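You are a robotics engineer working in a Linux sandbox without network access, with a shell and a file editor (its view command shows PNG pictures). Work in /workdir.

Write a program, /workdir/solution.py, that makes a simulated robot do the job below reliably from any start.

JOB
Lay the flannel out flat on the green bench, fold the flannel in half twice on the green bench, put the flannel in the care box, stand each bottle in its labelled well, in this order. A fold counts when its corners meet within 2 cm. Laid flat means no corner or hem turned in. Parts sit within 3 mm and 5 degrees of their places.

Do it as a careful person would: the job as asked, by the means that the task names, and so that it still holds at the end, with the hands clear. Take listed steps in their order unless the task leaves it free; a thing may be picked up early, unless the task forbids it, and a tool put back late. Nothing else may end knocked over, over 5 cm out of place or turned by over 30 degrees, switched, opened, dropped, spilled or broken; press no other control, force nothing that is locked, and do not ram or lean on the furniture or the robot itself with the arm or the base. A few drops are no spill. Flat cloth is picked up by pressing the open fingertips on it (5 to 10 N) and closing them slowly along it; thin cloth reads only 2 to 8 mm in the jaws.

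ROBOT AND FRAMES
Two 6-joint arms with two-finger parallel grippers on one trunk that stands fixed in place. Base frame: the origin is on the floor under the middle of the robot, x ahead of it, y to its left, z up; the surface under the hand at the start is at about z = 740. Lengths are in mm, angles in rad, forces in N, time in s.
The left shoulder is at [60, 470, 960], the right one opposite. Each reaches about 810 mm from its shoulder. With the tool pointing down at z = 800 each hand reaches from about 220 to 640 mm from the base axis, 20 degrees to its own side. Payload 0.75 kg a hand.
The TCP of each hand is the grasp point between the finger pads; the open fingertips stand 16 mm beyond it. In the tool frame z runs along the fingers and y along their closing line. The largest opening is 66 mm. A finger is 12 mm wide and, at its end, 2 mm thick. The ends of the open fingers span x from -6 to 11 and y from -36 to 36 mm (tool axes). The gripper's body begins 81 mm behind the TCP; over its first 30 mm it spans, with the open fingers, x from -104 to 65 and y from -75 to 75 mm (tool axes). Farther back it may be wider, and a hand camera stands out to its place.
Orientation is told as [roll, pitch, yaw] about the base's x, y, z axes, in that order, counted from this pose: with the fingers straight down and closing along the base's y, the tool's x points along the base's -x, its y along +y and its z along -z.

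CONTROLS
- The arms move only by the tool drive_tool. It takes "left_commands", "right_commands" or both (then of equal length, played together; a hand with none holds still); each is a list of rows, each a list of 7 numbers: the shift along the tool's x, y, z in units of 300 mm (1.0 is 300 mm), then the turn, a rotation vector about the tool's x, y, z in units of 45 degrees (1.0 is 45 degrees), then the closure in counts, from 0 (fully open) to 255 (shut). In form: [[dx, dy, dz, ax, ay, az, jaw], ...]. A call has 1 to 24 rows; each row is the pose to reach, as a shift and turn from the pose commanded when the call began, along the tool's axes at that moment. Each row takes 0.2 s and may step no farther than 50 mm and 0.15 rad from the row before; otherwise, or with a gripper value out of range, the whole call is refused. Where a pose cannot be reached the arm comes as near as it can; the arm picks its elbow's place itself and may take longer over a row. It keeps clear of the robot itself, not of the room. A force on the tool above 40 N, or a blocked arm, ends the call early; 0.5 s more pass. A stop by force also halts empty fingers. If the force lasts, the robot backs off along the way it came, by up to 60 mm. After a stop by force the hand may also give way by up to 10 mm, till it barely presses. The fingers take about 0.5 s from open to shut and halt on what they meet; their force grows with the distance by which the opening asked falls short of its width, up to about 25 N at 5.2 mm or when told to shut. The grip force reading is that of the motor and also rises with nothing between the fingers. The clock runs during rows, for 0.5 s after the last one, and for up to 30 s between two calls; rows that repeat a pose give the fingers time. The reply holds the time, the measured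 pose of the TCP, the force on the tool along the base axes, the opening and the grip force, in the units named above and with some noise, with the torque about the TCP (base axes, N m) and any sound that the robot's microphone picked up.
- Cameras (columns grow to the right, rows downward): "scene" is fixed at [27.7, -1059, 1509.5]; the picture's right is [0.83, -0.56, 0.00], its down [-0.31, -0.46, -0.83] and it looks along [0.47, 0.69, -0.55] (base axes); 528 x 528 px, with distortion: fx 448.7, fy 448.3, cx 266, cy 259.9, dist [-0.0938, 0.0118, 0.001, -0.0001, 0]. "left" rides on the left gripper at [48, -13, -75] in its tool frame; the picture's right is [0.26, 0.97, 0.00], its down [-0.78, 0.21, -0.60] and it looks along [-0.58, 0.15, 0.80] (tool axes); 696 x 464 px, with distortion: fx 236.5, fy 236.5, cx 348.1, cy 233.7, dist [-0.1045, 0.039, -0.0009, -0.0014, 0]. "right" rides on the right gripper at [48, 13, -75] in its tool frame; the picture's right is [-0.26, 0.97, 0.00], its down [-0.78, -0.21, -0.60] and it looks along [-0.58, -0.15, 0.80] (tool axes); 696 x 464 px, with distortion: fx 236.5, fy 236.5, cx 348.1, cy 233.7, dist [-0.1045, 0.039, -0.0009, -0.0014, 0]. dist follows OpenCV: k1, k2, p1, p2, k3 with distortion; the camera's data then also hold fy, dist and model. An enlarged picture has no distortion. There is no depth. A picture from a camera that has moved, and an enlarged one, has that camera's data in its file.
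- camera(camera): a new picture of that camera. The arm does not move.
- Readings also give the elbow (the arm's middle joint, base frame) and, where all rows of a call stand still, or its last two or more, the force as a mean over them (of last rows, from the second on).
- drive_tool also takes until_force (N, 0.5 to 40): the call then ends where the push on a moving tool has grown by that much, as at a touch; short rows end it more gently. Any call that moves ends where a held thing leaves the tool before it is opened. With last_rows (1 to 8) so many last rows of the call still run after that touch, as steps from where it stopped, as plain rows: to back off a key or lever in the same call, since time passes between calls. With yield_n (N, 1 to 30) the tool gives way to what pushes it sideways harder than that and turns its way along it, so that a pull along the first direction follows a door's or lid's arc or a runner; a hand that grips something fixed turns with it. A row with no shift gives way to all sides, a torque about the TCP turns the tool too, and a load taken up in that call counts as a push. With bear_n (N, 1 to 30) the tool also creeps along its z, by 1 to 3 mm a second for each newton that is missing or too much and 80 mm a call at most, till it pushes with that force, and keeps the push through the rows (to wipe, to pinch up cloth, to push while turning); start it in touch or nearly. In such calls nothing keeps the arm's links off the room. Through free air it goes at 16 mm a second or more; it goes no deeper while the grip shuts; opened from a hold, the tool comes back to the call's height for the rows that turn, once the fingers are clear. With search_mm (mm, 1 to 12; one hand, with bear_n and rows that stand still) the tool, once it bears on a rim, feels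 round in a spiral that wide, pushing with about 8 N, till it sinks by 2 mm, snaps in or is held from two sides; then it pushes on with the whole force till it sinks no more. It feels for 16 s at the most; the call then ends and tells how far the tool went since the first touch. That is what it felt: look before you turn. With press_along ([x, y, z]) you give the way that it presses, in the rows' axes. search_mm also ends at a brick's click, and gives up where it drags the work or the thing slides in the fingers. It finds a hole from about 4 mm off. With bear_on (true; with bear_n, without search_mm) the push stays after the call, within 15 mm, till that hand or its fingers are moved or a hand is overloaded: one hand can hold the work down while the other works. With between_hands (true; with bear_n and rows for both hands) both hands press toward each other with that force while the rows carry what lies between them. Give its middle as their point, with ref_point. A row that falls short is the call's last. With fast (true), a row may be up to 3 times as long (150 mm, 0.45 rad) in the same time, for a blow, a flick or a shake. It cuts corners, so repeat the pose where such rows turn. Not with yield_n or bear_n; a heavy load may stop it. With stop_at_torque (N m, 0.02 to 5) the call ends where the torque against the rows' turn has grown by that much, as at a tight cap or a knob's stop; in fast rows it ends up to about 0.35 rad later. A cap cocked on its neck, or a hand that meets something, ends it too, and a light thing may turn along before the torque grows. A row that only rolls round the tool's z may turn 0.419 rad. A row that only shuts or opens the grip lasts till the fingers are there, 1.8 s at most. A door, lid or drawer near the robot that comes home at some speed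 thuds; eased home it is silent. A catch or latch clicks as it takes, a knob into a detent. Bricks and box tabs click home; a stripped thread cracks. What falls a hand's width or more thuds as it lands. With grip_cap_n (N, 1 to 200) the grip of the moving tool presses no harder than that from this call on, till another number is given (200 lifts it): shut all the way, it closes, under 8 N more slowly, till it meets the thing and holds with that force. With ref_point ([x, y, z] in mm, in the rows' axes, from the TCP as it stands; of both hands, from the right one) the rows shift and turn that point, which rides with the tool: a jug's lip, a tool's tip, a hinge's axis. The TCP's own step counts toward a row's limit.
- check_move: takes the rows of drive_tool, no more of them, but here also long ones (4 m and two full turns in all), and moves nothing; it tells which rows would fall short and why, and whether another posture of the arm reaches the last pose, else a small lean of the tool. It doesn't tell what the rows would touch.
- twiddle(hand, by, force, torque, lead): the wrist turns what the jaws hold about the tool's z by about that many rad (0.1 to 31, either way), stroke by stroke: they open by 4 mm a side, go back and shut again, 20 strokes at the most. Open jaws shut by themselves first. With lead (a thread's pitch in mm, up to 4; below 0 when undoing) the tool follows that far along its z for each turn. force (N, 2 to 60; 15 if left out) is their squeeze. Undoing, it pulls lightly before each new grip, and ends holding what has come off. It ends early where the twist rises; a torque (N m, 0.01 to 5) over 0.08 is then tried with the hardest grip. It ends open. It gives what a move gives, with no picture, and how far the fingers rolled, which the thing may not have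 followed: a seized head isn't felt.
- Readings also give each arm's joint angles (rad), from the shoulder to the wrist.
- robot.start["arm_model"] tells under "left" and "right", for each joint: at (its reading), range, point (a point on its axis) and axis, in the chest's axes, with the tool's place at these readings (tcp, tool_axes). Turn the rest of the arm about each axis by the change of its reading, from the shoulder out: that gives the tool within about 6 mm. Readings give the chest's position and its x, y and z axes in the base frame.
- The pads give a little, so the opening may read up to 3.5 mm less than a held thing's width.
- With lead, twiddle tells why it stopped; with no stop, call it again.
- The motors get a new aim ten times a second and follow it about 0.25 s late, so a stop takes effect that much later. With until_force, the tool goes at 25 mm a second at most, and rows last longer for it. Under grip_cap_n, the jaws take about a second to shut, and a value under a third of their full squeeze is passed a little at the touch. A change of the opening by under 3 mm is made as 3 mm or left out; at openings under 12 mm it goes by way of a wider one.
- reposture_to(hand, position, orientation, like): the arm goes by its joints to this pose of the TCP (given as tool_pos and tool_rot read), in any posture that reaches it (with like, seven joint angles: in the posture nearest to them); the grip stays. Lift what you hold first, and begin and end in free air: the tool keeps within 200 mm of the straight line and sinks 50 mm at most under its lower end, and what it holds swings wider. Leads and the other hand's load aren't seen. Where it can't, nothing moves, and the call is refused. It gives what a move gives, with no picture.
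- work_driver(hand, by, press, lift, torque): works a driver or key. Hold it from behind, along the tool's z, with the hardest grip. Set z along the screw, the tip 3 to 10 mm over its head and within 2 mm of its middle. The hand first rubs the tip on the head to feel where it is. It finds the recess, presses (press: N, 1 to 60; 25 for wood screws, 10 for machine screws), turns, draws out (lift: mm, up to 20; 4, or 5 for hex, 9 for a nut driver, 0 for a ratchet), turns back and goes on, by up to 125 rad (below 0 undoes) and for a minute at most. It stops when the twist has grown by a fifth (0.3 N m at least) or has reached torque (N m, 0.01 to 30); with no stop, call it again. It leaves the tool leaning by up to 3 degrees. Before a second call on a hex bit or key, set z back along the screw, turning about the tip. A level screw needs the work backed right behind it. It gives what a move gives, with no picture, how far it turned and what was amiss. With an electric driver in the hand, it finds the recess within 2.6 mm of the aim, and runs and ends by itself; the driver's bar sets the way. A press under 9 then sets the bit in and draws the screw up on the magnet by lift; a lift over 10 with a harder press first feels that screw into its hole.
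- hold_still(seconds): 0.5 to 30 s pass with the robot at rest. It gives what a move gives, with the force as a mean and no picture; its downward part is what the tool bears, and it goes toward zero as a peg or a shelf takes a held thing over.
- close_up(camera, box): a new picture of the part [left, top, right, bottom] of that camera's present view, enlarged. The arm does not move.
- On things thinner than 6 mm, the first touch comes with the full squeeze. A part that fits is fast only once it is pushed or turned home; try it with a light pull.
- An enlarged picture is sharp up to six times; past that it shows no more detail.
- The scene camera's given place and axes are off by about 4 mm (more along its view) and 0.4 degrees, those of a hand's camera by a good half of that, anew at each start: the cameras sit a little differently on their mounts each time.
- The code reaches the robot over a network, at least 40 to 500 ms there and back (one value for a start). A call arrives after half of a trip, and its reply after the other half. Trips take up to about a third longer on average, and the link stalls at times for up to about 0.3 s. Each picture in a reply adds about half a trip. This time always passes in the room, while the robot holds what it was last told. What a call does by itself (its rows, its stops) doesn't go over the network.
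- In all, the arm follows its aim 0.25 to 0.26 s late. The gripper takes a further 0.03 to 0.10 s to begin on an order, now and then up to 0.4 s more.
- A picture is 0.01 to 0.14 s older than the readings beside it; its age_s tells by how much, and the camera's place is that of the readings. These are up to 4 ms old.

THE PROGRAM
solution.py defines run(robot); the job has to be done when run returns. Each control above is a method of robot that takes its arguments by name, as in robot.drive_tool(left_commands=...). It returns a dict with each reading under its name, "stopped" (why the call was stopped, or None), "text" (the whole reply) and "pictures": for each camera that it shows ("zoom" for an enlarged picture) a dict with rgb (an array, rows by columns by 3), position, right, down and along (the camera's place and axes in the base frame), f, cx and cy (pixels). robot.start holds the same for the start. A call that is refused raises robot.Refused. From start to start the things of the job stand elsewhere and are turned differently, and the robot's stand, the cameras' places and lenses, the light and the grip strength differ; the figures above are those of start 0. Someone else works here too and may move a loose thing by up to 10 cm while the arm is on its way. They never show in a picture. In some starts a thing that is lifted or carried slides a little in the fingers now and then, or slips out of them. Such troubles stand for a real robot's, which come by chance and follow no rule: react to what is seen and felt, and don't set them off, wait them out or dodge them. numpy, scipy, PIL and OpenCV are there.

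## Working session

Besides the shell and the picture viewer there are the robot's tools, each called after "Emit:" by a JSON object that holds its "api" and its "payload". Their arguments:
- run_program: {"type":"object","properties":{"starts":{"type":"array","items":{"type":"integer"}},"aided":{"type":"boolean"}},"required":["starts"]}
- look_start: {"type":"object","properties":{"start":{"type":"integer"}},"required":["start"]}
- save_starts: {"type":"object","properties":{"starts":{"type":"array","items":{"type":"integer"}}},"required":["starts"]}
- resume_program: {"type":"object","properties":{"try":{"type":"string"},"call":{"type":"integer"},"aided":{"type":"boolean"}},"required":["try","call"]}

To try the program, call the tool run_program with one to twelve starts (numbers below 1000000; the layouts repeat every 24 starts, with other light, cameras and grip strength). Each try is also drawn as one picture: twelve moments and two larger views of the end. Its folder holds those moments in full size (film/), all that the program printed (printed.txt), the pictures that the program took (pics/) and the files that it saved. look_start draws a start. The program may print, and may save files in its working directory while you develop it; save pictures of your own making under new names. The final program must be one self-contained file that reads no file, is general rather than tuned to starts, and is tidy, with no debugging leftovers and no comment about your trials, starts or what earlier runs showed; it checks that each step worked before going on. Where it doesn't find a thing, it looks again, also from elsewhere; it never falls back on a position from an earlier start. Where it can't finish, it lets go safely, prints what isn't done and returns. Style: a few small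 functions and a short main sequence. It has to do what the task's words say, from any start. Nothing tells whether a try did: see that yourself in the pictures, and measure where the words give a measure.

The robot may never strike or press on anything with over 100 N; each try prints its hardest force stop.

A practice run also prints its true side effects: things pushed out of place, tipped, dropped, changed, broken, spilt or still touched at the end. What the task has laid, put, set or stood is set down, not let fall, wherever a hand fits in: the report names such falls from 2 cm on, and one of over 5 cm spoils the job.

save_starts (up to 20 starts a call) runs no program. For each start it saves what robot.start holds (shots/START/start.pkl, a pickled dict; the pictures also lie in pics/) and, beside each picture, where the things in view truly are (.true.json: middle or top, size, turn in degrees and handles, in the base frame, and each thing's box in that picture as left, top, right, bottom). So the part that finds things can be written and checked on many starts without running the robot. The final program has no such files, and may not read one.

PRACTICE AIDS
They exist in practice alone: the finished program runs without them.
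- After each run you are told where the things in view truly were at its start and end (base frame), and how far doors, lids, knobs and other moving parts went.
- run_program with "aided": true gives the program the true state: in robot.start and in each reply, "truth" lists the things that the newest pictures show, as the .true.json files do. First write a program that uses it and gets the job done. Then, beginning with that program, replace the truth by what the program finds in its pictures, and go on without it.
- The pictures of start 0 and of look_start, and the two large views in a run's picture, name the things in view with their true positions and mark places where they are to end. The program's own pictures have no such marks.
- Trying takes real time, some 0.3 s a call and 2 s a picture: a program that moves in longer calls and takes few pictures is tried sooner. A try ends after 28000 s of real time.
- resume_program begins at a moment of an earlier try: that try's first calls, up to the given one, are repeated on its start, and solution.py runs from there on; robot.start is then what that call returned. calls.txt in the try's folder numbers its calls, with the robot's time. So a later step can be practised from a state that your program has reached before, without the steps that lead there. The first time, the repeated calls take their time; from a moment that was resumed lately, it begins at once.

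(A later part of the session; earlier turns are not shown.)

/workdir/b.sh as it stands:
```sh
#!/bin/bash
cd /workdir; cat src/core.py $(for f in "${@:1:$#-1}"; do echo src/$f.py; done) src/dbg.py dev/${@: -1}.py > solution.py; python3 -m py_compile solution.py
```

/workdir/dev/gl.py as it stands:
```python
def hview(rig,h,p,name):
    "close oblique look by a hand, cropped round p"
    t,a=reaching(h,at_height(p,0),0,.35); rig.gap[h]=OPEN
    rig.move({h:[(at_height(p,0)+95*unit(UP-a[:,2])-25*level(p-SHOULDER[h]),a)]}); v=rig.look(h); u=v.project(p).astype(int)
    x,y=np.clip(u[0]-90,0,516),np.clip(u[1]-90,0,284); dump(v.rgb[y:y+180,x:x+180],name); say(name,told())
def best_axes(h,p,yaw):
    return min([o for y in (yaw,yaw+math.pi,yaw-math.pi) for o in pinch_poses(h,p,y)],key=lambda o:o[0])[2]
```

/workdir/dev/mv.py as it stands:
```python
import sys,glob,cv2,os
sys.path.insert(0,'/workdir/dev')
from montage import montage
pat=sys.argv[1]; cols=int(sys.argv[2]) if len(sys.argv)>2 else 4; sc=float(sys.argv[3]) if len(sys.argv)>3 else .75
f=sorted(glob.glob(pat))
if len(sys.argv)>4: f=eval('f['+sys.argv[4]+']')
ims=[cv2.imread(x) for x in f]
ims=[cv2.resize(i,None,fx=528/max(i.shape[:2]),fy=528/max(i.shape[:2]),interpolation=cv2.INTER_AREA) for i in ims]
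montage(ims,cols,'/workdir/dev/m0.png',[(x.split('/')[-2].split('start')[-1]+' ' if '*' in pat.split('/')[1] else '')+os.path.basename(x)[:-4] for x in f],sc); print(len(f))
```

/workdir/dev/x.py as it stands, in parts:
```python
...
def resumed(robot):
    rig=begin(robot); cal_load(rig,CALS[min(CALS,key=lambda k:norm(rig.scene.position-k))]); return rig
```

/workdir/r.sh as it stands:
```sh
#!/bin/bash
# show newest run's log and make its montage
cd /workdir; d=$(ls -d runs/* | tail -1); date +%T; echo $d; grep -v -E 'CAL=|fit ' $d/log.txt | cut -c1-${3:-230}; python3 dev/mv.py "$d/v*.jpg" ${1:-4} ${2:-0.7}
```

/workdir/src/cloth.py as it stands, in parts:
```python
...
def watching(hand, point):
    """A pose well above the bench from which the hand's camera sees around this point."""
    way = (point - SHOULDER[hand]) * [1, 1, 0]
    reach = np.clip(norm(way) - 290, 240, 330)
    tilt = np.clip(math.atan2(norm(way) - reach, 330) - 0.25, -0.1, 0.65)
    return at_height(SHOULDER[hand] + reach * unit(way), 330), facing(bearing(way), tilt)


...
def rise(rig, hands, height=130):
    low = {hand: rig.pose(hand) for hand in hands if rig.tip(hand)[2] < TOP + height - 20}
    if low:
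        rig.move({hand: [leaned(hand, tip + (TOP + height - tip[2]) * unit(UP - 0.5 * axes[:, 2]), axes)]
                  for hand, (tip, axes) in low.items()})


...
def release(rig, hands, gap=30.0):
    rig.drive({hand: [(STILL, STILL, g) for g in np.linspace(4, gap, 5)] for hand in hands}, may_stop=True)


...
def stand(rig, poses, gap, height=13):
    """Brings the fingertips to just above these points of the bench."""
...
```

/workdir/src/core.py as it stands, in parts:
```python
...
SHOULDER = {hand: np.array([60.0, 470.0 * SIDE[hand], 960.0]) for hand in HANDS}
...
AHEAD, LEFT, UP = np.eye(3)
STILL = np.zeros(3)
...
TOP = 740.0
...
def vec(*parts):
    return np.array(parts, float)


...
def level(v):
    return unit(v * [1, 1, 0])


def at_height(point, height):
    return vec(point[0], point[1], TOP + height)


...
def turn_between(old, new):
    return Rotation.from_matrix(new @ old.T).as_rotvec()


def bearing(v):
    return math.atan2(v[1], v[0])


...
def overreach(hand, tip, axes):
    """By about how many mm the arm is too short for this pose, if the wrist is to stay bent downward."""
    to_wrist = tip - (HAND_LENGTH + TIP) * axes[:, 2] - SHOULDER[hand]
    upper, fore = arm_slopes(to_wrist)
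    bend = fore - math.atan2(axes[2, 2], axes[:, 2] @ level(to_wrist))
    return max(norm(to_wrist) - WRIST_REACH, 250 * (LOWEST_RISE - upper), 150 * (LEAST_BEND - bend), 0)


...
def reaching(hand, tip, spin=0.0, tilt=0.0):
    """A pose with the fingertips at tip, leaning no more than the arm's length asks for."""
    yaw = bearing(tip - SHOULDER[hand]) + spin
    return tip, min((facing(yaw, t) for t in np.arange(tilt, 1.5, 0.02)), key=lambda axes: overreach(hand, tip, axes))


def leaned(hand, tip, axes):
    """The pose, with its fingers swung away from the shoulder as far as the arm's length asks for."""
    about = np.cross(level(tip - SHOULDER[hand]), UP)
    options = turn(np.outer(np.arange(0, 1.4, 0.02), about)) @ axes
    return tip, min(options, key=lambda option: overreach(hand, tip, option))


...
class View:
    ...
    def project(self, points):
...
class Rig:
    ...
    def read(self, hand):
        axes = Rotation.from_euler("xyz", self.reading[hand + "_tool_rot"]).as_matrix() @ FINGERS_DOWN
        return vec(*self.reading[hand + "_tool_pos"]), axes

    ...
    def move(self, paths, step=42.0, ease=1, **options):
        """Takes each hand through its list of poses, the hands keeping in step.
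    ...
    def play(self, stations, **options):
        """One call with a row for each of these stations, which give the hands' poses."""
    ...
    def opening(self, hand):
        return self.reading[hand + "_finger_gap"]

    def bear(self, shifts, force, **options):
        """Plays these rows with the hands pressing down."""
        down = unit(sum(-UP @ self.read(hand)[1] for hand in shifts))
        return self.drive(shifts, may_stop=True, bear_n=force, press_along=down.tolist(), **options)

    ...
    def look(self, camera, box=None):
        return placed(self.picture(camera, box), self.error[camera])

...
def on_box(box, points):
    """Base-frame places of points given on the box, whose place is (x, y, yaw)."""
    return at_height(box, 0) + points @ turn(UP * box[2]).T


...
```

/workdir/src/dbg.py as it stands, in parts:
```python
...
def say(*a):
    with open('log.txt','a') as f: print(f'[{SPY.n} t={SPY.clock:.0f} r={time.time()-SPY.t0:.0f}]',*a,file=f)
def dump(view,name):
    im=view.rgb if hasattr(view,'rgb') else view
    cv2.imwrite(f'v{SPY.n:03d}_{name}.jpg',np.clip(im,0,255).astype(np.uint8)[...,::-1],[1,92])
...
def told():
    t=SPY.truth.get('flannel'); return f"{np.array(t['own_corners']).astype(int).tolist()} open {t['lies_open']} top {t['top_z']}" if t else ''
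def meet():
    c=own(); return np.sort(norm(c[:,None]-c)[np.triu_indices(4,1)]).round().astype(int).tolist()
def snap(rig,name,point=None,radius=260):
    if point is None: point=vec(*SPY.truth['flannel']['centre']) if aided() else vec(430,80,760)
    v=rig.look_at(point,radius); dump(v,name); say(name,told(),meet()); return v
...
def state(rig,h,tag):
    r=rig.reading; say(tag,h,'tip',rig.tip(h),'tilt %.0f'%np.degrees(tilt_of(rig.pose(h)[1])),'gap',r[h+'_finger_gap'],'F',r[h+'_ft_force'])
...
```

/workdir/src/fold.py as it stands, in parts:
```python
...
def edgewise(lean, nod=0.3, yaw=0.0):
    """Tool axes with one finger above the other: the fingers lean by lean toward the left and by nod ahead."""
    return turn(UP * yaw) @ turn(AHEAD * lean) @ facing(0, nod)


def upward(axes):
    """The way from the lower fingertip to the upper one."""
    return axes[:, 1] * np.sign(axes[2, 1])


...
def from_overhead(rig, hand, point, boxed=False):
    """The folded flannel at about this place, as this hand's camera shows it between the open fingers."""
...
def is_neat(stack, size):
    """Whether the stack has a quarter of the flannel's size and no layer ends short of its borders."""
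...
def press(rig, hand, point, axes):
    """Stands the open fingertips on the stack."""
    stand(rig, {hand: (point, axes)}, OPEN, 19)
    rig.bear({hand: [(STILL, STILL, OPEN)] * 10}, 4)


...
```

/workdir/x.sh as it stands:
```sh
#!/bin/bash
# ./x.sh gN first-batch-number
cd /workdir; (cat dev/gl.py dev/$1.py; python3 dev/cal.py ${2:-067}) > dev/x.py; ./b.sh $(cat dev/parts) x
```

View /workdir/dev/m0.png

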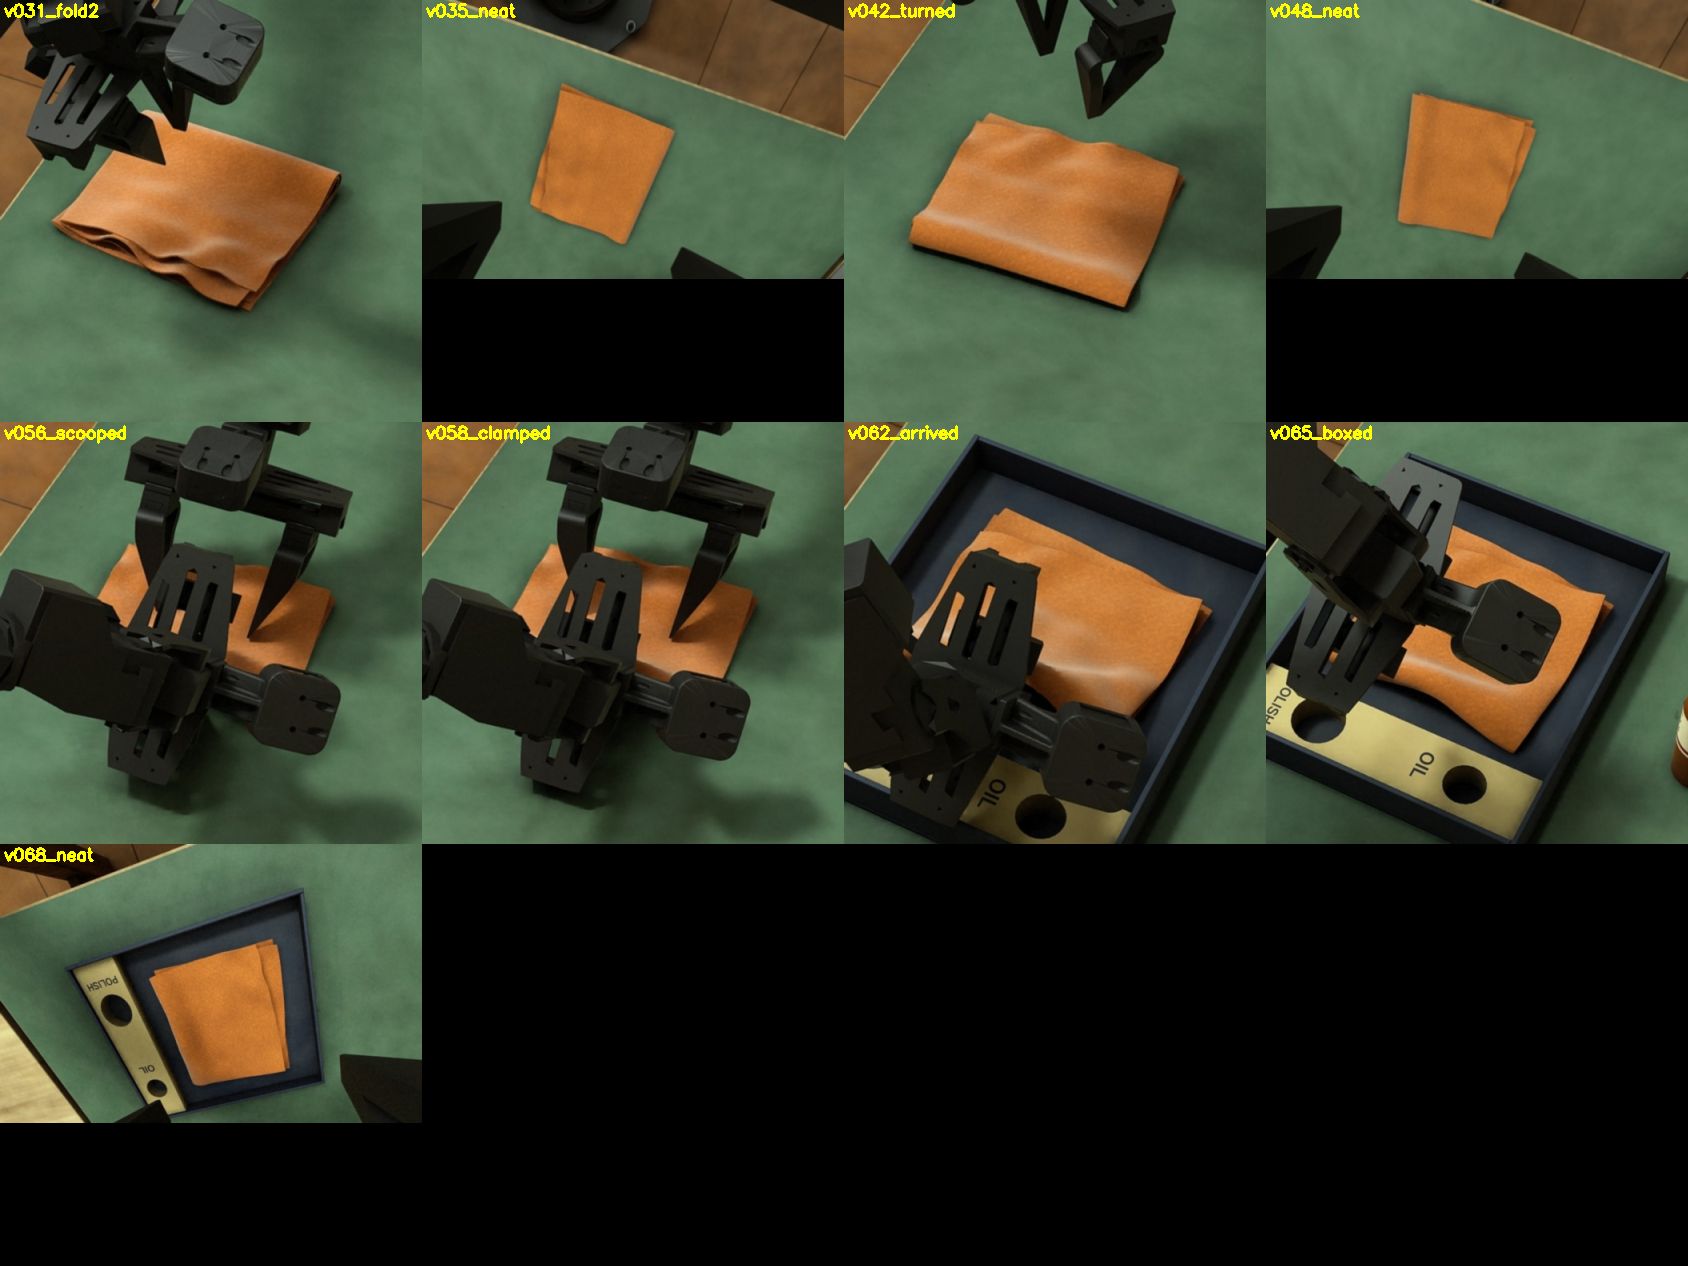

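```bash
cd /workdir; ls dev/ | tr '\n' ' '; grep -l -i -E "box" dev/g*.py | tr '\n' ' '; for f in $(grep -l -i -E "on_box" dev/g*.py | sort -V | head -12); do echo "== $f"; cut -c1-200 $f | head -24; done | head -170
```

```text
a1.py a10.py a11.py a2.py a3.py a4.py a5.py a6.py a7.py a8.py a9.py b1.py b2.py b3.py cal.pkl cal.py cloth_v1.py cloth_v2.py dbg_v1.py e1.py e10.py e11.py e12.py e13.py e14.py e15.py e16.py e17.py e18.py e19.py e2.py e20.py e21.py e22.py e23.py e24.py e25.py e26.py e27.py e28.py e29.py e3.py e30.py e31.py e32.py e4.py e5.py e6.py e7.py e8.py e9.py ears.py ec.py ef.npy ef.py f1.py fl.py g1.py g10.py g11.py g12.py g2.py g3.py g30.py g31.py g32.py g33.py g34.py g35.py g36.py g37.py g38.py g4.py g40.py g41.py g42.py g43.py g5.py gl.py hp.py kin.py lib.py lib2.py lv.py m0.png m1.png mb.py montage.py mv.py o20.py off.py off2.py parts pm.py st.py t1.py t2.py t3.py t4.py t5.py t6.py t7.py t8.py tab.py w1.py w2.py wr.py x.py dev/g12.py dev/g30.py dev/g31.py dev/g32.py dev/g33.py dev/g34.py dev/g42.py == dev/g12.py
def run(robot):
    rig=setup(robot); h='right'
    rig.gap[h]=OPEN
    for n in ('polish bottle','oil bottle'):
        b=SPY.truth.get(n); say(n,b)
    P={'polish':vec(616,-368,TOP),'oil':vec(696,-484,TOP)}
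    rig.move({h:[watching(h,vec(650,-400,TOP))]}); v=rig.look(h); dump(v,'watch')
    for n,p in P.items():
        t,a=reaching(h,at_height(p,65)); say(n,tilt_of(a))
        rig.move({h:[(t-110*a[:,2]+20*UP,a)]}); v=rig.look(h); dump(v,n); keep(n,v)
        u=v.project(at_height(p,50)); dump(rig.look(h,[u[0]-80,u[1]-80,u[0]+80,u[1]+80]),n+'zoom')
        dump(rig.look_at(at_height(p,50),80),n+'scene')
        rig.move({h:[watching(h,vec(650,-400,TOP))]})
    w=on_box(rig.box,vec(0,-130,26))
    for dx,z in ((-100,150),(-60,110)):
        rig.move({h:[(at_height(w+dx*X,z),facing(0,0))]}); v=rig.look(h); dump(v,'wells'); keep('wells',v)
    say({k:v for k,v in SPY.truth.items() if 'box' in k or 'bottle' in k})
== dev/g31.py
def run(robot):
    rig=begin(robot); cal_load(rig,CAL)
    stack=survey(rig,vec(430,140,TOP)); find_box(rig)
    corners = stack.corners()
    edge, inward = corners[:2].mean(0), np.cross(UP, level(corners[1] - corners[0]))
    axes, rig.gap["right"] = edgewise(0.95, 0, bearing(inward) - math.pi / 2), 50
    rig.move({"right": [by_lower(edge - 60 * inward, 120, axes, 50), by_lower(edge - 25 * inward, 25, axes, 50)]})
    rig.settle({"right": by_lower(edge - 20 * inward, 8, axes, 50)})
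    press(rig, "left", edge + 80 * inward, facing(bearing(-inward), 0.4))
    rig.bear({"right": [(along * inward, STILL, 50) for along in [0] * 8 + [*np.linspace(3, 42, 12)]]}, 2)
    clamp(rig, "right", 2.5)
    rig.move({"left": [(at_height(edge + 120 * inward, 120), rig.pose("left")[1]), watching("left", on_box(rig.box, STILL))]})
    def pose(y, height, lean):
        return leaned("right", on_box(rig.box, vec(0, y, height)), edgewise(lean, 0, rig.box[2]))
    def look(n): snap(rig,n,rig.tip('right')+60*Y,130); say('tip',rig.tip('right'),SPY.truth['care box'].get('top'),rig.reading['right_ft_force'])
    look('a')
    rig.move({"right": [(at_height(rig.tip("right") - 30 * inward, 35), axes), pose(230, 42, 0.95), pose(150, 62, 0.95)]}, 25, ease=5); look('b')
    for p in [(70,62,.95),(10,55,.9),(-27,45,.85),(-47,24,.8)]:
        rig.move({"right": [pose(*p)]}, 14, ease=3); look('c')
    release(rig, ["right"], 28); look('open')
    rig.move({"right": [pose(-84, 58, 0.8)]},12); look('out')
    rig.move({"right": [pose(-94, 130, 0.4)]}, 12); look('end')
== dev/g32.py
def run(robot):
    rig=begin(robot); cal_load(rig,CAL)
    stack=survey(rig,vec(430,140,TOP)); find_box(rig)
    corners = stack.corners()
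    edge, inward = corners[:2].mean(0), np.cross(UP, level(corners[1] - corners[0]))
    axes, rig.gap["right"] = edgewise(0.95, 0, bearing(inward) - math.pi / 2), 50
    rig.move({"right": [by_lower(edge - 60 * inward, 120, axes, 50), by_lower(edge - 25 * inward, 25, axes, 50)]})
    rig.settle({"right": by_lower(edge - 20 * inward, 8, axes, 50)})
    press(rig, "left", edge + 80 * inward, facing(bearing(-inward), 0.4))
    rig.bear({"right": [(along * inward, STILL, 50) for along in [0] * 8 + [*np.linspace(3, 42, 12)]]}, 2)
    clamp(rig, "right", 2.5)
    rig.move({"left": [(at_height(edge + 120 * inward, 120), rig.pose("left")[1]), watching("left", on_box(rig.box, STILL))]})
    def pose(y, height, lean):
        return leaned("right", on_box(rig.box, vec(0, y, height)), edgewise(lean, 0, rig.box[2]))
    def look(n): snap(rig,n,rig.tip('right')+60*Y,130); say('tip',rig.tip('right'),SPY.truth['care box'].get('top'),rig.reading['right_ft_force'])
    look('a'); t=rig.tip('right'); yaw=bearing(inward)-math.pi/2
    rig.move({'right':[leaned('right',at_height(t+a*inward,z),edgewise(l,0,yaw)) for a,z,l in ((5,50,.85),(35,105,.55),(60,150,.3))]},16,ease=5); look('up')
    rig.move({'right':[pose(200,175,.15),pose(70,175,.1)]},25,ease=5); look('b')
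    for p in [(62,125,.2),(25,95,.5),(-15,60,.7),(-40,24,.8)]:
        rig.move({"right": [pose(*p)]}, 14, ease=3); look('c')
    release(rig, ["right"], 28); look('open')
    rig.move({"right": [pose(-80, 58, 0.8),pose(-94, 130, 0.4)]}, 12); park(rig); look('end'); snap(rig,'end',None,130)
== dev/g33.py
def run(robot):
    rig=begin(robot); cal_load(rig,CAL)
    stack=survey(rig,vec(430,140,TOP)); find_box(rig)
    corners = stack.corners()
    edge, inward = corners[0]+50*level(corners[1]-corners[0]), np.cross(UP, level(corners[1] - corners[0]))
    axes, rig.gap["right"] = edgewise(0.95, 0, bearing(inward) - math.pi / 2), 50
    rig.move({"right": [by_lower(edge - 60 * inward, 120, axes, 50), by_lower(edge - 25 * inward, 25, axes, 50)]})
    rig.settle({"right": by_lower(edge - 20 * inward, 8, axes, 50)})
    press(rig, "left", edge + 80 * inward, facing(bearing(-inward), 0.4))
    rig.bear({"right": [(along * inward, STILL, 50) for along in [0] * 8 + [*np.linspace(3, 40, 12)]]}, 2)
    clamp(rig, "right", 2.5)
    rig.move({"left": [(at_height(edge + 120 * inward, 120), rig.pose("left")[1]), watching("left", on_box(rig.box, STILL))]})
    def pose(y, height, lean):
        return leaned("right", on_box(rig.box, vec(-25, y, height)), edgewise(lean, 0, rig.box[2]))
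    def look(n): snap(rig,n,rig.tip('right')+60*Y,130); say('tip',rig.tip('right'),SPY.truth['care box'].get('top'),rig.reading['right_ft_force'])
    look('a'); t=rig.tip('right'); yaw=bearing(inward)-math.pi/2
    rig.move({'right':[(at_height(t-30*inward,28),edgewise(.78,0,yaw)),pose(215,32,.75)]},20,ease=5); look('b')
    for p in [(155,62,.9),(70,62,.95),(10,55,.9),(-27,45,.85),(-47,24,.8)]:
        rig.move({"right": [pose(*p)]}, 14, ease=3); look('c')
    release(rig, ["right"], 28)
    rig.move({"right": [pose(-80, 58, 0.8),pose(-94, 130, 0.4)]}, 12); park(rig); snap(rig,'end',None,130)
== dev/g34.py
def run(robot):
    rig=begin(robot); cal_load(rig,CAL)
    stack=survey(rig,vec(430,140,TOP)); find_box(rig)
    corners = stack.corners()
    edge, inward = corners[:2].mean(0), np.cross(UP, level(corners[1] - corners[0]))
    axes, rig.gap["right"] = edgewise(0.95, 0, bearing(inward) - math.pi / 2), 50
    rig.move({"right": [by_lower(edge - 60 * inward, 120, axes, 50), by_lower(edge - 25 * inward, 25, axes, 50)]})
    rig.settle({"right": by_lower(edge - 20 * inward, 8, axes, 50)})
    press(rig, "left", edge + 80 * inward, facing(bearing(-inward), 0.4))
    h='right'
    def cam(n):
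        v=rig.look(h); u=v.project(rig.tip(h)).astype(int); dump(v.rgb[max(u[1]-170,0):u[1]+130,max(u[0]-200,0):u[0]+200],n); say(n,'lower',rig.tip(h)-rig.opening(h)/2*upward(rig.pose(h)[1]),rig.readi
    say('edge',edge); cam('start')
    rig.bear({h:[(STILL,STILL,50)]*12},3); cam('down')
    for k in range(4):
        rig.bear({h:[(along*inward,STILL,50) for along in np.linspace(2,12,5)]},3); cam('slide')
    clamp(rig,h,2.5); cam('clamp')
    rig.move({"left": [(at_height(edge + 120 * inward, 120), rig.pose("left")[1]), watching("left", on_box(rig.box, STILL))]})
    t=rig.tip(h)
    for d,z in ((10,35),(80,45),(200,45)):
        rig.move({h:[(at_height(t-d*inward,z),axes)]},20,ease=3); cam('drag')
== dev/g42.py
_ff=first_fold
def _flat(r,rig): snap(rig,'FLAT')
wrap('flatten',_flat)
class Abort(Exception): pass
def _lim(*a,**k):
    if time.time()-SPY.t0>1250: raise Abort()
wrap('survey',None,_lim)
_pb=put_in_box
def put_in_box(rig,stack):
    global clamp,release
    c0,r0=clamp,release
    def c(rig,h,*a):
        snap(rig,'scooped',None,130); c0(rig,h,*a); snap(rig,'clamped',None,130)
    def r(rig,*a):
        snap(rig,'arrived',None,130); r0(rig,*a)
    clamp,release=c,r
    try: _pb(rig,stack)
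    finally: clamp,release=c0,r0
def seated(rig):
    views = [*find_box(rig), rig.look_at(on_box(rig.box, vec(0, WELLS, 50)), 130)]
    keep('seated',views,rig.bench,rig.box)
    places = on_box(rig.box, grid(vec(0, WELLS), (90, 6), 1.5, 4 - TOP))
    scores = {name: sum(likeness(view, name, places, sunk=True) for view in views) for name in BOTTLES}
    r={name: places[np.unravel_index(score.argmax(), score.shape)] for name, score in scores.items() if score.max() > 0.5}
```

```bash
cd /workdir; sed -n 1,80p runs/088_start31/calls.txt | cut -c1-110; cat dev/cal.py; cat dev/g42.py
```

```text
1 0.2 s camera
2 3.7 s drive_tool
3 4.0 s camera
4 4.4 s close_up
5 4.8 s close_up
6 6.4 s drive_tool
7 7.6 s drive_tool
8 7.8 s camera
9 11.3 s drive_tool
10 12.5 s drive_tool
11 12.8 s camera
12 14.6 s drive_tool
13 15.9 s drive_tool
14 16.1 s camera
15 18.7 s drive_tool
16 19.8 s drive_tool
17 20.1 s camera
18 22.6 s drive_tool
19 23.8 s drive_tool
20 24.1 s camera
21 26.8 s drive_tool
22 28.0 s drive_tool
23 28.2 s camera
24 31.0 s drive_tool
25 32.1 s drive_tool
26 32.4 s camera
27 35.1 s drive_tool
28 36.3 s drive_tool
29 36.5 s camera
30 39.4 s drive_tool
31 42.3 s drive_tool
32 43.5 s drive_tool
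33 43.8 s camera
34 47.3 s drive_tool
35 48.5 s drive_tool
36 48.7 s camera
37 50.5 s drive_tool
38 51.6 s drive_tool
39 51.9 s camera
40 54.4 s drive_tool
41 55.6 s drive_tool
42 55.9 s camera
43 58.4 s drive_tool
44 59.6 s drive_tool
45 59.8 s camera
46 62.6 s drive_tool
47 63.7 s drive_tool
48 64.0 s camera
49 66.7 s drive_tool
50 67.9 s drive_tool
51 68.2 s camera
52 71.1 s drive_tool
53 72.2 s drive_tool
54 72.5 s camera
55 74.7 s drive_tool
56 77.3 s drive_tool
57 77.5 s camera
58 77.9 s close_up
59 79.8 s drive_tool
60 80.1 s camera
61 80.5 s close_up
62 83.2 s drive_tool
63 83.5 s camera
64 84.8 s drive_tool
65 85.0 s camera
66 86.2 s drive_tool
67 87.6 s drive_tool
68 88.5 s drive_tool
69 89.5 s drive_tool
70 90.5 s drive_tool
71 91.5 s drive_tool
72 92.4 s drive_tool
73 95.0 s drive_tool
74 95.3 s camera
75 99.0 s drive_tool
76 100.4 s drive_tool
77 101.4 s drive_tool
78 102.3 s drive_tool
79 103.3 s drive_tool
80 104.4 s drive_tool
import sys,glob,json,os
out={}
for d in sorted(glob.glob('/workdir/runs/*')):
    try:
        l=[x for x in open(d+'/log.txt') if 'CAL=' in x][0]
        f=sorted(glob.glob(d+'/pics/*scene.json'))[0]
    except Exception: continue
    if int(os.path.basename(d)[:3])<int(sys.argv[1][-3:]) : continue
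    out[tuple(round(x) for x in json.load(open(f))['position'])]=eval(l.split('CAL=')[1])
print('CALS=',repr(out))
print("""def resumed(robot):
    rig=begin(robot); cal_load(rig,CALS[min(CALS,key=lambda k:norm(rig.scene.position-k))]); return rig""")
_ff=first_fold
def _flat(r,rig): snap(rig,'FLAT')
wrap('flatten',_flat)
class Abort(Exception): pass
def _lim(*a,**k):
    if time.time()-SPY.t0>1250: raise Abort()
wrap('survey',None,_lim)
_pb=put_in_box
def put_in_box(rig,stack):
    global clamp,release
    c0,r0=clamp,release
    def c(rig,h,*a):
        snap(rig,'scooped',None,130); c0(rig,h,*a); snap(rig,'clamped',None,130)
    def r(rig,*a):
        snap(rig,'arrived',None,130); r0(rig,*a)
    clamp,release=c,r
    try: _pb(rig,stack)
    finally: clamp,release=c0,r0
def seated(rig):
    views = [*find_box(rig), rig.look_at(on_box(rig.box, vec(0, WELLS, 50)), 130)]
    keep('seated',views,rig.bench,rig.box)
    places = on_box(rig.box, grid(vec(0, WELLS), (90, 6), 1.5, 4 - TOP))
    scores = {name: sum(likeness(view, name, places, sunk=True) for view in views) for name in BOTTLES}
    r={name: places[np.unravel_index(score.argmax(), score.shape)] for name, score in scores.items() if score.max() > 0.5}
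    say('seated',list(r)); return r
def run(robot):
    rig=resumed(robot); size=vec(312,293)
    take_end(rig); second_fold(rig,size[1])
    stack = from_overhead(rig, "left", rig.tip("left") + 85 * LEFT); is_neat(stack,size)
    turn_round(rig, stack); find_box(rig)
    stack=from_overhead(rig, "left", stack.middle + 40 * AHEAD); is_neat(stack,size)
    put_in_box(rig, stack)
    is_neat(from_overhead(rig, "right", on_box(rig.box, STILL), boxed=True), size)
    take_out(rig)
    global ROUNDS; ROUNDS=2
    try: flatten(rig)
    except Trouble: pass
```

```bash
cd /workdir; cat > dev/g44.py <<'E'
def cam(rig,n,h='right'):
    v=rig.look(h); u=v.project(rig.tip(h)).astype(int); dump(v.rgb[max(u[1]-170,0):u[1]+130,max(u[0]-200,0):u[0]+200],n)
def slide(rig,stack,to):
    mid=stack.corners().mean(0)
    yaw=bearing(mid-SHOULDER['left'])
    press(rig,'left',*reaching('left',mid))
    tip=rig.tip('left'); shift=(to-mid)*[1,1,0]
    rig.play([{'left':reaching('left',tip+shift*f)} for f in np.arange(1,17)/16],may_stop=True,bear_n=4,press_along=[0,0,1])
    rise(rig,['left'])
def box2(rig,stack,d=16,gap=40):
    corners = stack.corners()
    edge, inward = corners[:2].mean(0), np.cross(UP, level(corners[1] - corners[0]))
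    yaw = bearing(inward) - math.pi / 2
    rig.move({'left':[watching('left',edge)]})
    axes=edgewise(0.06,0.1,yaw); say('over',overreach('right',edge,axes),edge)
    stand(rig,{'right':(edge+(d-gap/2)*inward,axes)},gap,17)
    rig.bear({'right':[(STILL,STILL,gap)]*12},6); cam(rig,'down')
    gaps=[*np.linspace(gap,0,14)]+[0.0]*2
    rig.bear({'right':[(inward*(gap-g)/2,STILL,g) for g in gaps]},6); say('gap',rig.opening('right')); cam(rig,'shut'); snap(rig,'clamped',None,130)
    def pose(y, height, lean):
        return leaned("right", on_box(rig.box, vec(0, y, height)), edgewise(lean, 0, rig.box[2]))
    rig.move({"right": [(at_height(rig.tip("right") - 15 * inward, 25), edgewise(0.5, 0, yaw)), pose(140, 55, 0.8)]}, 14, ease=5); cam(rig,'up'); snap(rig,'up',None,130)
    rig.move({"right": [pose(60, 58, 0.9), pose(-10, 52, 0.9), pose(-45, 40, 0.8), pose(-64, 16, 0.6)]}, 14, ease=5); snap(rig,'arrived',None,130)
    release(rig, ["right"], 24)
    rig.move({"right": [pose(-84, 50, 0.6), pose(-94, 130, 0.4)]}, 12); snap(rig,'boxed',None,130)
def run(robot):
    rig=resumed(robot); size=vec(312,293); say(told(),meet())
    stack=from_overhead(rig,'left',vec(410,140,TOP))
    slide(rig,stack,vec(410,25,TOP)); snap(rig,'slid',None,130)
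    stack=from_overhead(rig,'right',vec(410,25,TOP))
    box2(rig,stack)
    is_neat(from_overhead(rig, "right", on_box(rig.box, STILL), boxed=True), size)
E
./x.sh g44 082; sed -n '238,246p' runs/088_start31/calls.txt
```

```text
238 406.9 s close_up
239 408.7 s drive_tool
240 408.9 s camera
241 409.4 s close_up
242 414.4 s drive_tool
243 414.7 s camera
244 415.1 s close_up
245 419.1 s drive_tool
246 420.0 s drive_tool
```

Emit:
{"api": "resume_program", "payload": {"try": "088_start31", "call": 244, "aided": true}}

```text
start 31: the program crashed; ended at 468 s after 33 calls; force stops 0; side effects: none; picture: runs/089_start31/film.png
truly, at the start (base frame, mm): flannel middle [424.0, 238.0, 760.0], its own corners [[485.0, 242.0, 741.0], [520.0, 173.0, 759.0], [385.0, 178.0, 748.0], [404.0, 365.0, 741.0]], 26% lying open; green bench top [548.0, 20.0, 740.0], turned -90.0 degrees; care box top [418.0, -244.0, 744.0], turned -90.0 degrees; polish bottle middle [605.0, -277.0, 791.0], turned -21.0 degrees; oil bottle middle [603.0, -184.0, 785.0], turned -55.0 degrees; saddle middle [458.0, -780.0, 747.0], turned -95.0 degrees; height wheel middle [413.0, -845.0, 744.0], turned -90.0 degrees; saddle middle [508.0, -780.0, 747.0], turned -91.0 degrees; tailpiece middle [523.0, -835.0, 747.0], turned -92.0 degrees; saddle middle [558.0, -780.0, 747.0], turned -87.0 degrees; bridge bar middle [523.0, -895.0, 745.0], turned -88.0 degrees; saddle middle [608.0, -780.0, 747.0], turned -83.0 degrees
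truly, at the end (base frame, mm): flannel middle [414.0, 19.0, 744.0], its own corners [[355.0, 103.0, 747.0], [349.0, 92.0, 743.0], [347.0, 99.0, 741.0], [348.0, 86.0, 748.0]], 26% lying open; green bench top [548.0, 20.0, 740.0], turned -90.0 degrees; care box top [418.0, -244.0, 744.0], turned -90.0 degrees; polish bottle middle [605.0, -277.0, 791.0], turned -21.0 degrees; oil bottle middle [592.0, -456.0, 785.0], turned -79.0 degrees; care box middle [418.0, -270.0, 756.0], turned -90.0 degrees; blue plug middle [466.0, 690.0, 747.0], turned -90.0 degrees; blue lead middle [349.0, 750.0, 743.0]
Traceback (most recent call last):
  File "solution.py", line 1633, in run
    is_neat(from_overhead(rig, "right", on_box(rig.box, STILL), boxed=True), size)
            ~~~~~~~~~~~~~^^^^^^^^^^^^^^^^^^^^^^^^^^^^^^^^^^^^^^^^^^^^^^^^^^
  File "solution.py", line 1370, in from_overhead
    return Sheet(rig, [rig.look(hand, [*pixels.min(0), *pixels.max(0)])], height=9 if boxed else 5, boxed=boxed)
  File "solution.py", line 1546, in _s
    def _s(s,rig,views,*a,**k): s.views=views; _si(s,rig,views,*a,**k)
                                               ~~~^^^^^^^^^^^^^^^^^^^^
  File "solution.py", line 551, in __init__
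    raise Trouble("the flannel is not to be seen")
<run_path>.Trouble: the flannel is not to be seen
```

```bash
cd /workdir; ./r.sh 4 0.8
```

```text
23:03:12
runs/089_start31
[1 t=415 r=1] [[337, 225, 747], [333, 214, 743], [330, 220, 741], [334, 209, 748]] open 0.27 top 760.0 [7, 7, 10, 12, 14, 16]
[10 t=429 r=27] slid [[357, 112, 747], [351, 101, 743], [349, 108, 741], [351, 95, 748]] open 0.27 top 760.0 [8, 8, 11, 13, 15, 18]
[12 t=434 r=29] TEXT right hand out of reach, approached as far as the arm can: row 10 (row 10: the arm is stretched; short by 18.0 mm and 0.052 rad) | left joints allow a turn about the tool's z of: [3.142, -2.967] | right joints
[15 t=437 r=32] over 0 [409.7 -39.7 740. ]
[20 t=448 r=51] gap 0.0
[22 t=448 r=54] clamped [[356, 110, 747], [350, 99, 743], [348, 106, 741], [350, 94, 748]] open 0.26 top 763.0 [7, 8, 11, 13, 14, 17]
[25 t=452 r=61] up [[355, 103, 747], [349, 92, 743], [347, 99, 741], [348, 86, 748]] open 0.26 top 761.0 [8, 8, 11, 13, 15, 18]
[27 t=458 r=65] arrived [[355, 103, 747], [349, 92, 743], [347, 99, 741], [348, 86, 748]] open 0.26 top 761.0 [8, 8, 11, 13, 15, 18]
[30 t=464 r=68] boxed [[355, 103, 747], [349, 92, 743], [347, 99, 741], [348, 86, 748]] open 0.26 top 761.0 [8, 8, 11, 13, 15, 18]
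[33 t=467 r=71] TROUBLE the flannel is not to be seen
8
```

View /workdir/dev/m0.png

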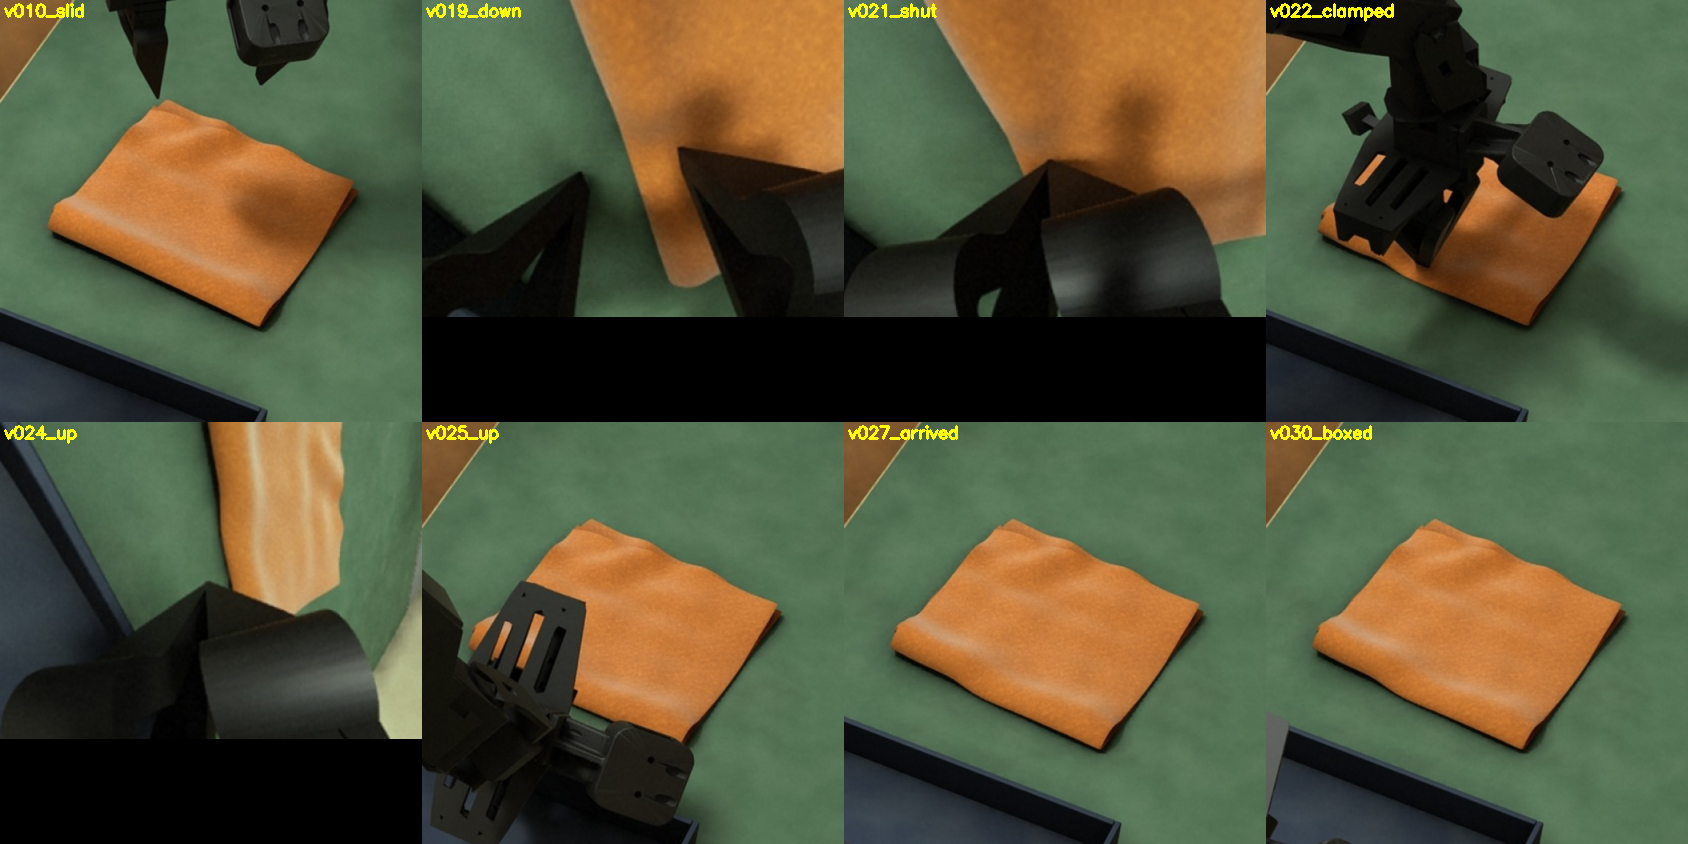

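```bash
cd /workdir; python3 - <<'E'
s=open('dev/g44.py').read()
a=s.index("    axes=edgewise(0.06"); b=s.index("    def pose(y")
s=s[:a]+'''    lean=lambda g: math.asin(min(H/max(g,1),0.6))
    ax=lambda g: edgewise(lean(g),0.1,yaw)
    stand(rig,{'right':(edge+(d-gap/2)*inward,ax(gap))},gap,15)
    rig.bear({'right':[(STILL,STILL,gap)]*12},5); cam(rig,'down'); state(rig,'right','down')
    gaps=[*np.arange(gap-3.2,3,-3.2)]+[0.0]*3
    rig.bear({'right':[(gap/2*upward(ax(gap))-max(g,4)/2*upward(ax(g))-(H/2-min(H,0.6*max(g,4))/2)*UP,turn_between(ax(gap),ax(g))*min(1,(lean(max(g,0)+0)+9)),g) for g in gaps]},5); state(rig,'right','shut'); cam(rig,'shut'); snap(rig,'clamped',None,130)
'''+s[b:]
s=s.replace("d=16,gap=40","d=20,gap=36,H=5.0").replace("min(H/max(g,1),0.6)","min(H/max(g,1),0.5)").replace("0.6*max(g,4)","0.5*max(g,4)")
open('dev/g44.py','w').write(s)
E
./x.sh g44 082
```

```text
(no output)
```

Emit:
{"api": "resume_program", "payload": {"try": "088_start31", "call": 244, "aided": true}}

```text
start 31: the program ran to its end; ended at 468 s after 33 calls; force stops 0; side effects: none; picture: runs/090_start31/film.png
truly, at the start (base frame, mm): flannel middle [424.0, 238.0, 760.0], its own corners [[485.0, 242.0, 741.0], [520.0, 173.0, 759.0], [385.0, 178.0, 748.0], [404.0, 365.0, 741.0]], 26% lying open; green bench top [548.0, 20.0, 740.0], turned -90.0 degrees; care box top [418.0, -244.0, 744.0], turned -90.0 degrees; polish bottle middle [605.0, -277.0, 791.0], turned -21.0 degrees; oil bottle middle [603.0, -184.0, 785.0], turned -55.0 degrees; saddle middle [458.0, -780.0, 747.0], turned -95.0 degrees; height wheel middle [413.0, -845.0, 744.0], turned -90.0 degrees; saddle middle [508.0, -780.0, 747.0], turned -91.0 degrees; tailpiece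 middle [523.0, -835.0, 747.0], turned -92.0 degrees; saddle middle [558.0, -780.0, 747.0], turned -87.0 degrees; bridge bar middle [523.0, -895.0, 745.0], turned -88.0 degrees; saddle middle [608.0, -780.0, 747.0], turned -83.0 degrees
truly, at the end (base frame, mm): flannel middle [414.0, -235.0, 748.0], its own corners [[350.0, -155.0, 751.0], [342.0, -161.0, 747.0], [339.0, -156.0, 745.0], [338.0, -195.0, 749.0]], 28% lying open; green bench top [548.0, 20.0, 740.0], turned -90.0 degrees; care box top [418.0, -244.0, 744.0], turned -90.0 degrees; polish bottle middle [605.0, -277.0, 791.0], turned -21.0 degrees; oil bottle middle [592.0, -456.0, 785.0], turned -79.0 degrees; care box middle [418.0, -270.0, 756.0], turned -90.0 degrees; blue plug middle [466.0, 690.0, 747.0], turned -90.0 degrees; blue lead middle [349.0, 750.0, 743.0]
```

```bash
cd /workdir; ./r.sh 4 0.8
```

```text
23:05:33
runs/090_start31
[1 t=415 r=1] [[337, 225, 747], [333, 214, 743], [330, 220, 741], [334, 209, 748]] open 0.27 top 760.0 [7, 7, 10, 12, 14, 16]
[10 t=429 r=27] slid [[358, 112, 747], [352, 101, 743], [350, 108, 741], [352, 95, 748]] open 0.27 top 760.0 [8, 8, 11, 13, 15, 18]
[12 t=434 r=29] TEXT right hand out of reach, approached as far as the arm can: row 10 (row 10: the arm is stretched; short by 17.0 mm and 0.035 rad) | left joints allow a turn about the tool's z of: [3.142, -2.967] | right joints
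[19 t=444 r=42] down right tip [406.9 -38.5 745.3] tilt 10 gap 35.9 F [0.7, 0.4, 7.6]
[20 t=448 r=53] shut right tip [411.3 -15.6 744.3] tilt 31 gap 1.9 F [-5.7, -7.3, 9.8]
[22 t=448 r=56] clamped [[362, 125, 747], [357, 117, 743], [355, 123, 741], [355, 101, 746]] open 0.26 top 760.0 [7, 9, 10, 16, 23, 25]
[25 t=452 r=66] up [[343, 37, 747], [339, 28, 743], [336, 35, 741], [334, 2, 745]] open 0.26 top 787.0 [8, 9, 11, 27, 33, 36]
[27 t=458 r=79] arrived [[350, -156, 751], [342, -161, 747], [339, -156, 745], [338, -196, 749]] open 0.27 top 770.0 [6, 10, 13, 35, 40, 42]
[30 t=464 r=86] boxed [[350, -155, 751], [342, -161, 747], [339, -156, 745], [338, -195, 749]] open 0.28 top 767.0 [6, 11, 13, 34, 39, 42]
[33 t=467 r=90] neat 353 [ 1.7 10.8  2.8 17.2] [10.4 11.1  9.1  9.3] [6, 11, 13, 34, 39, 42]
9
```

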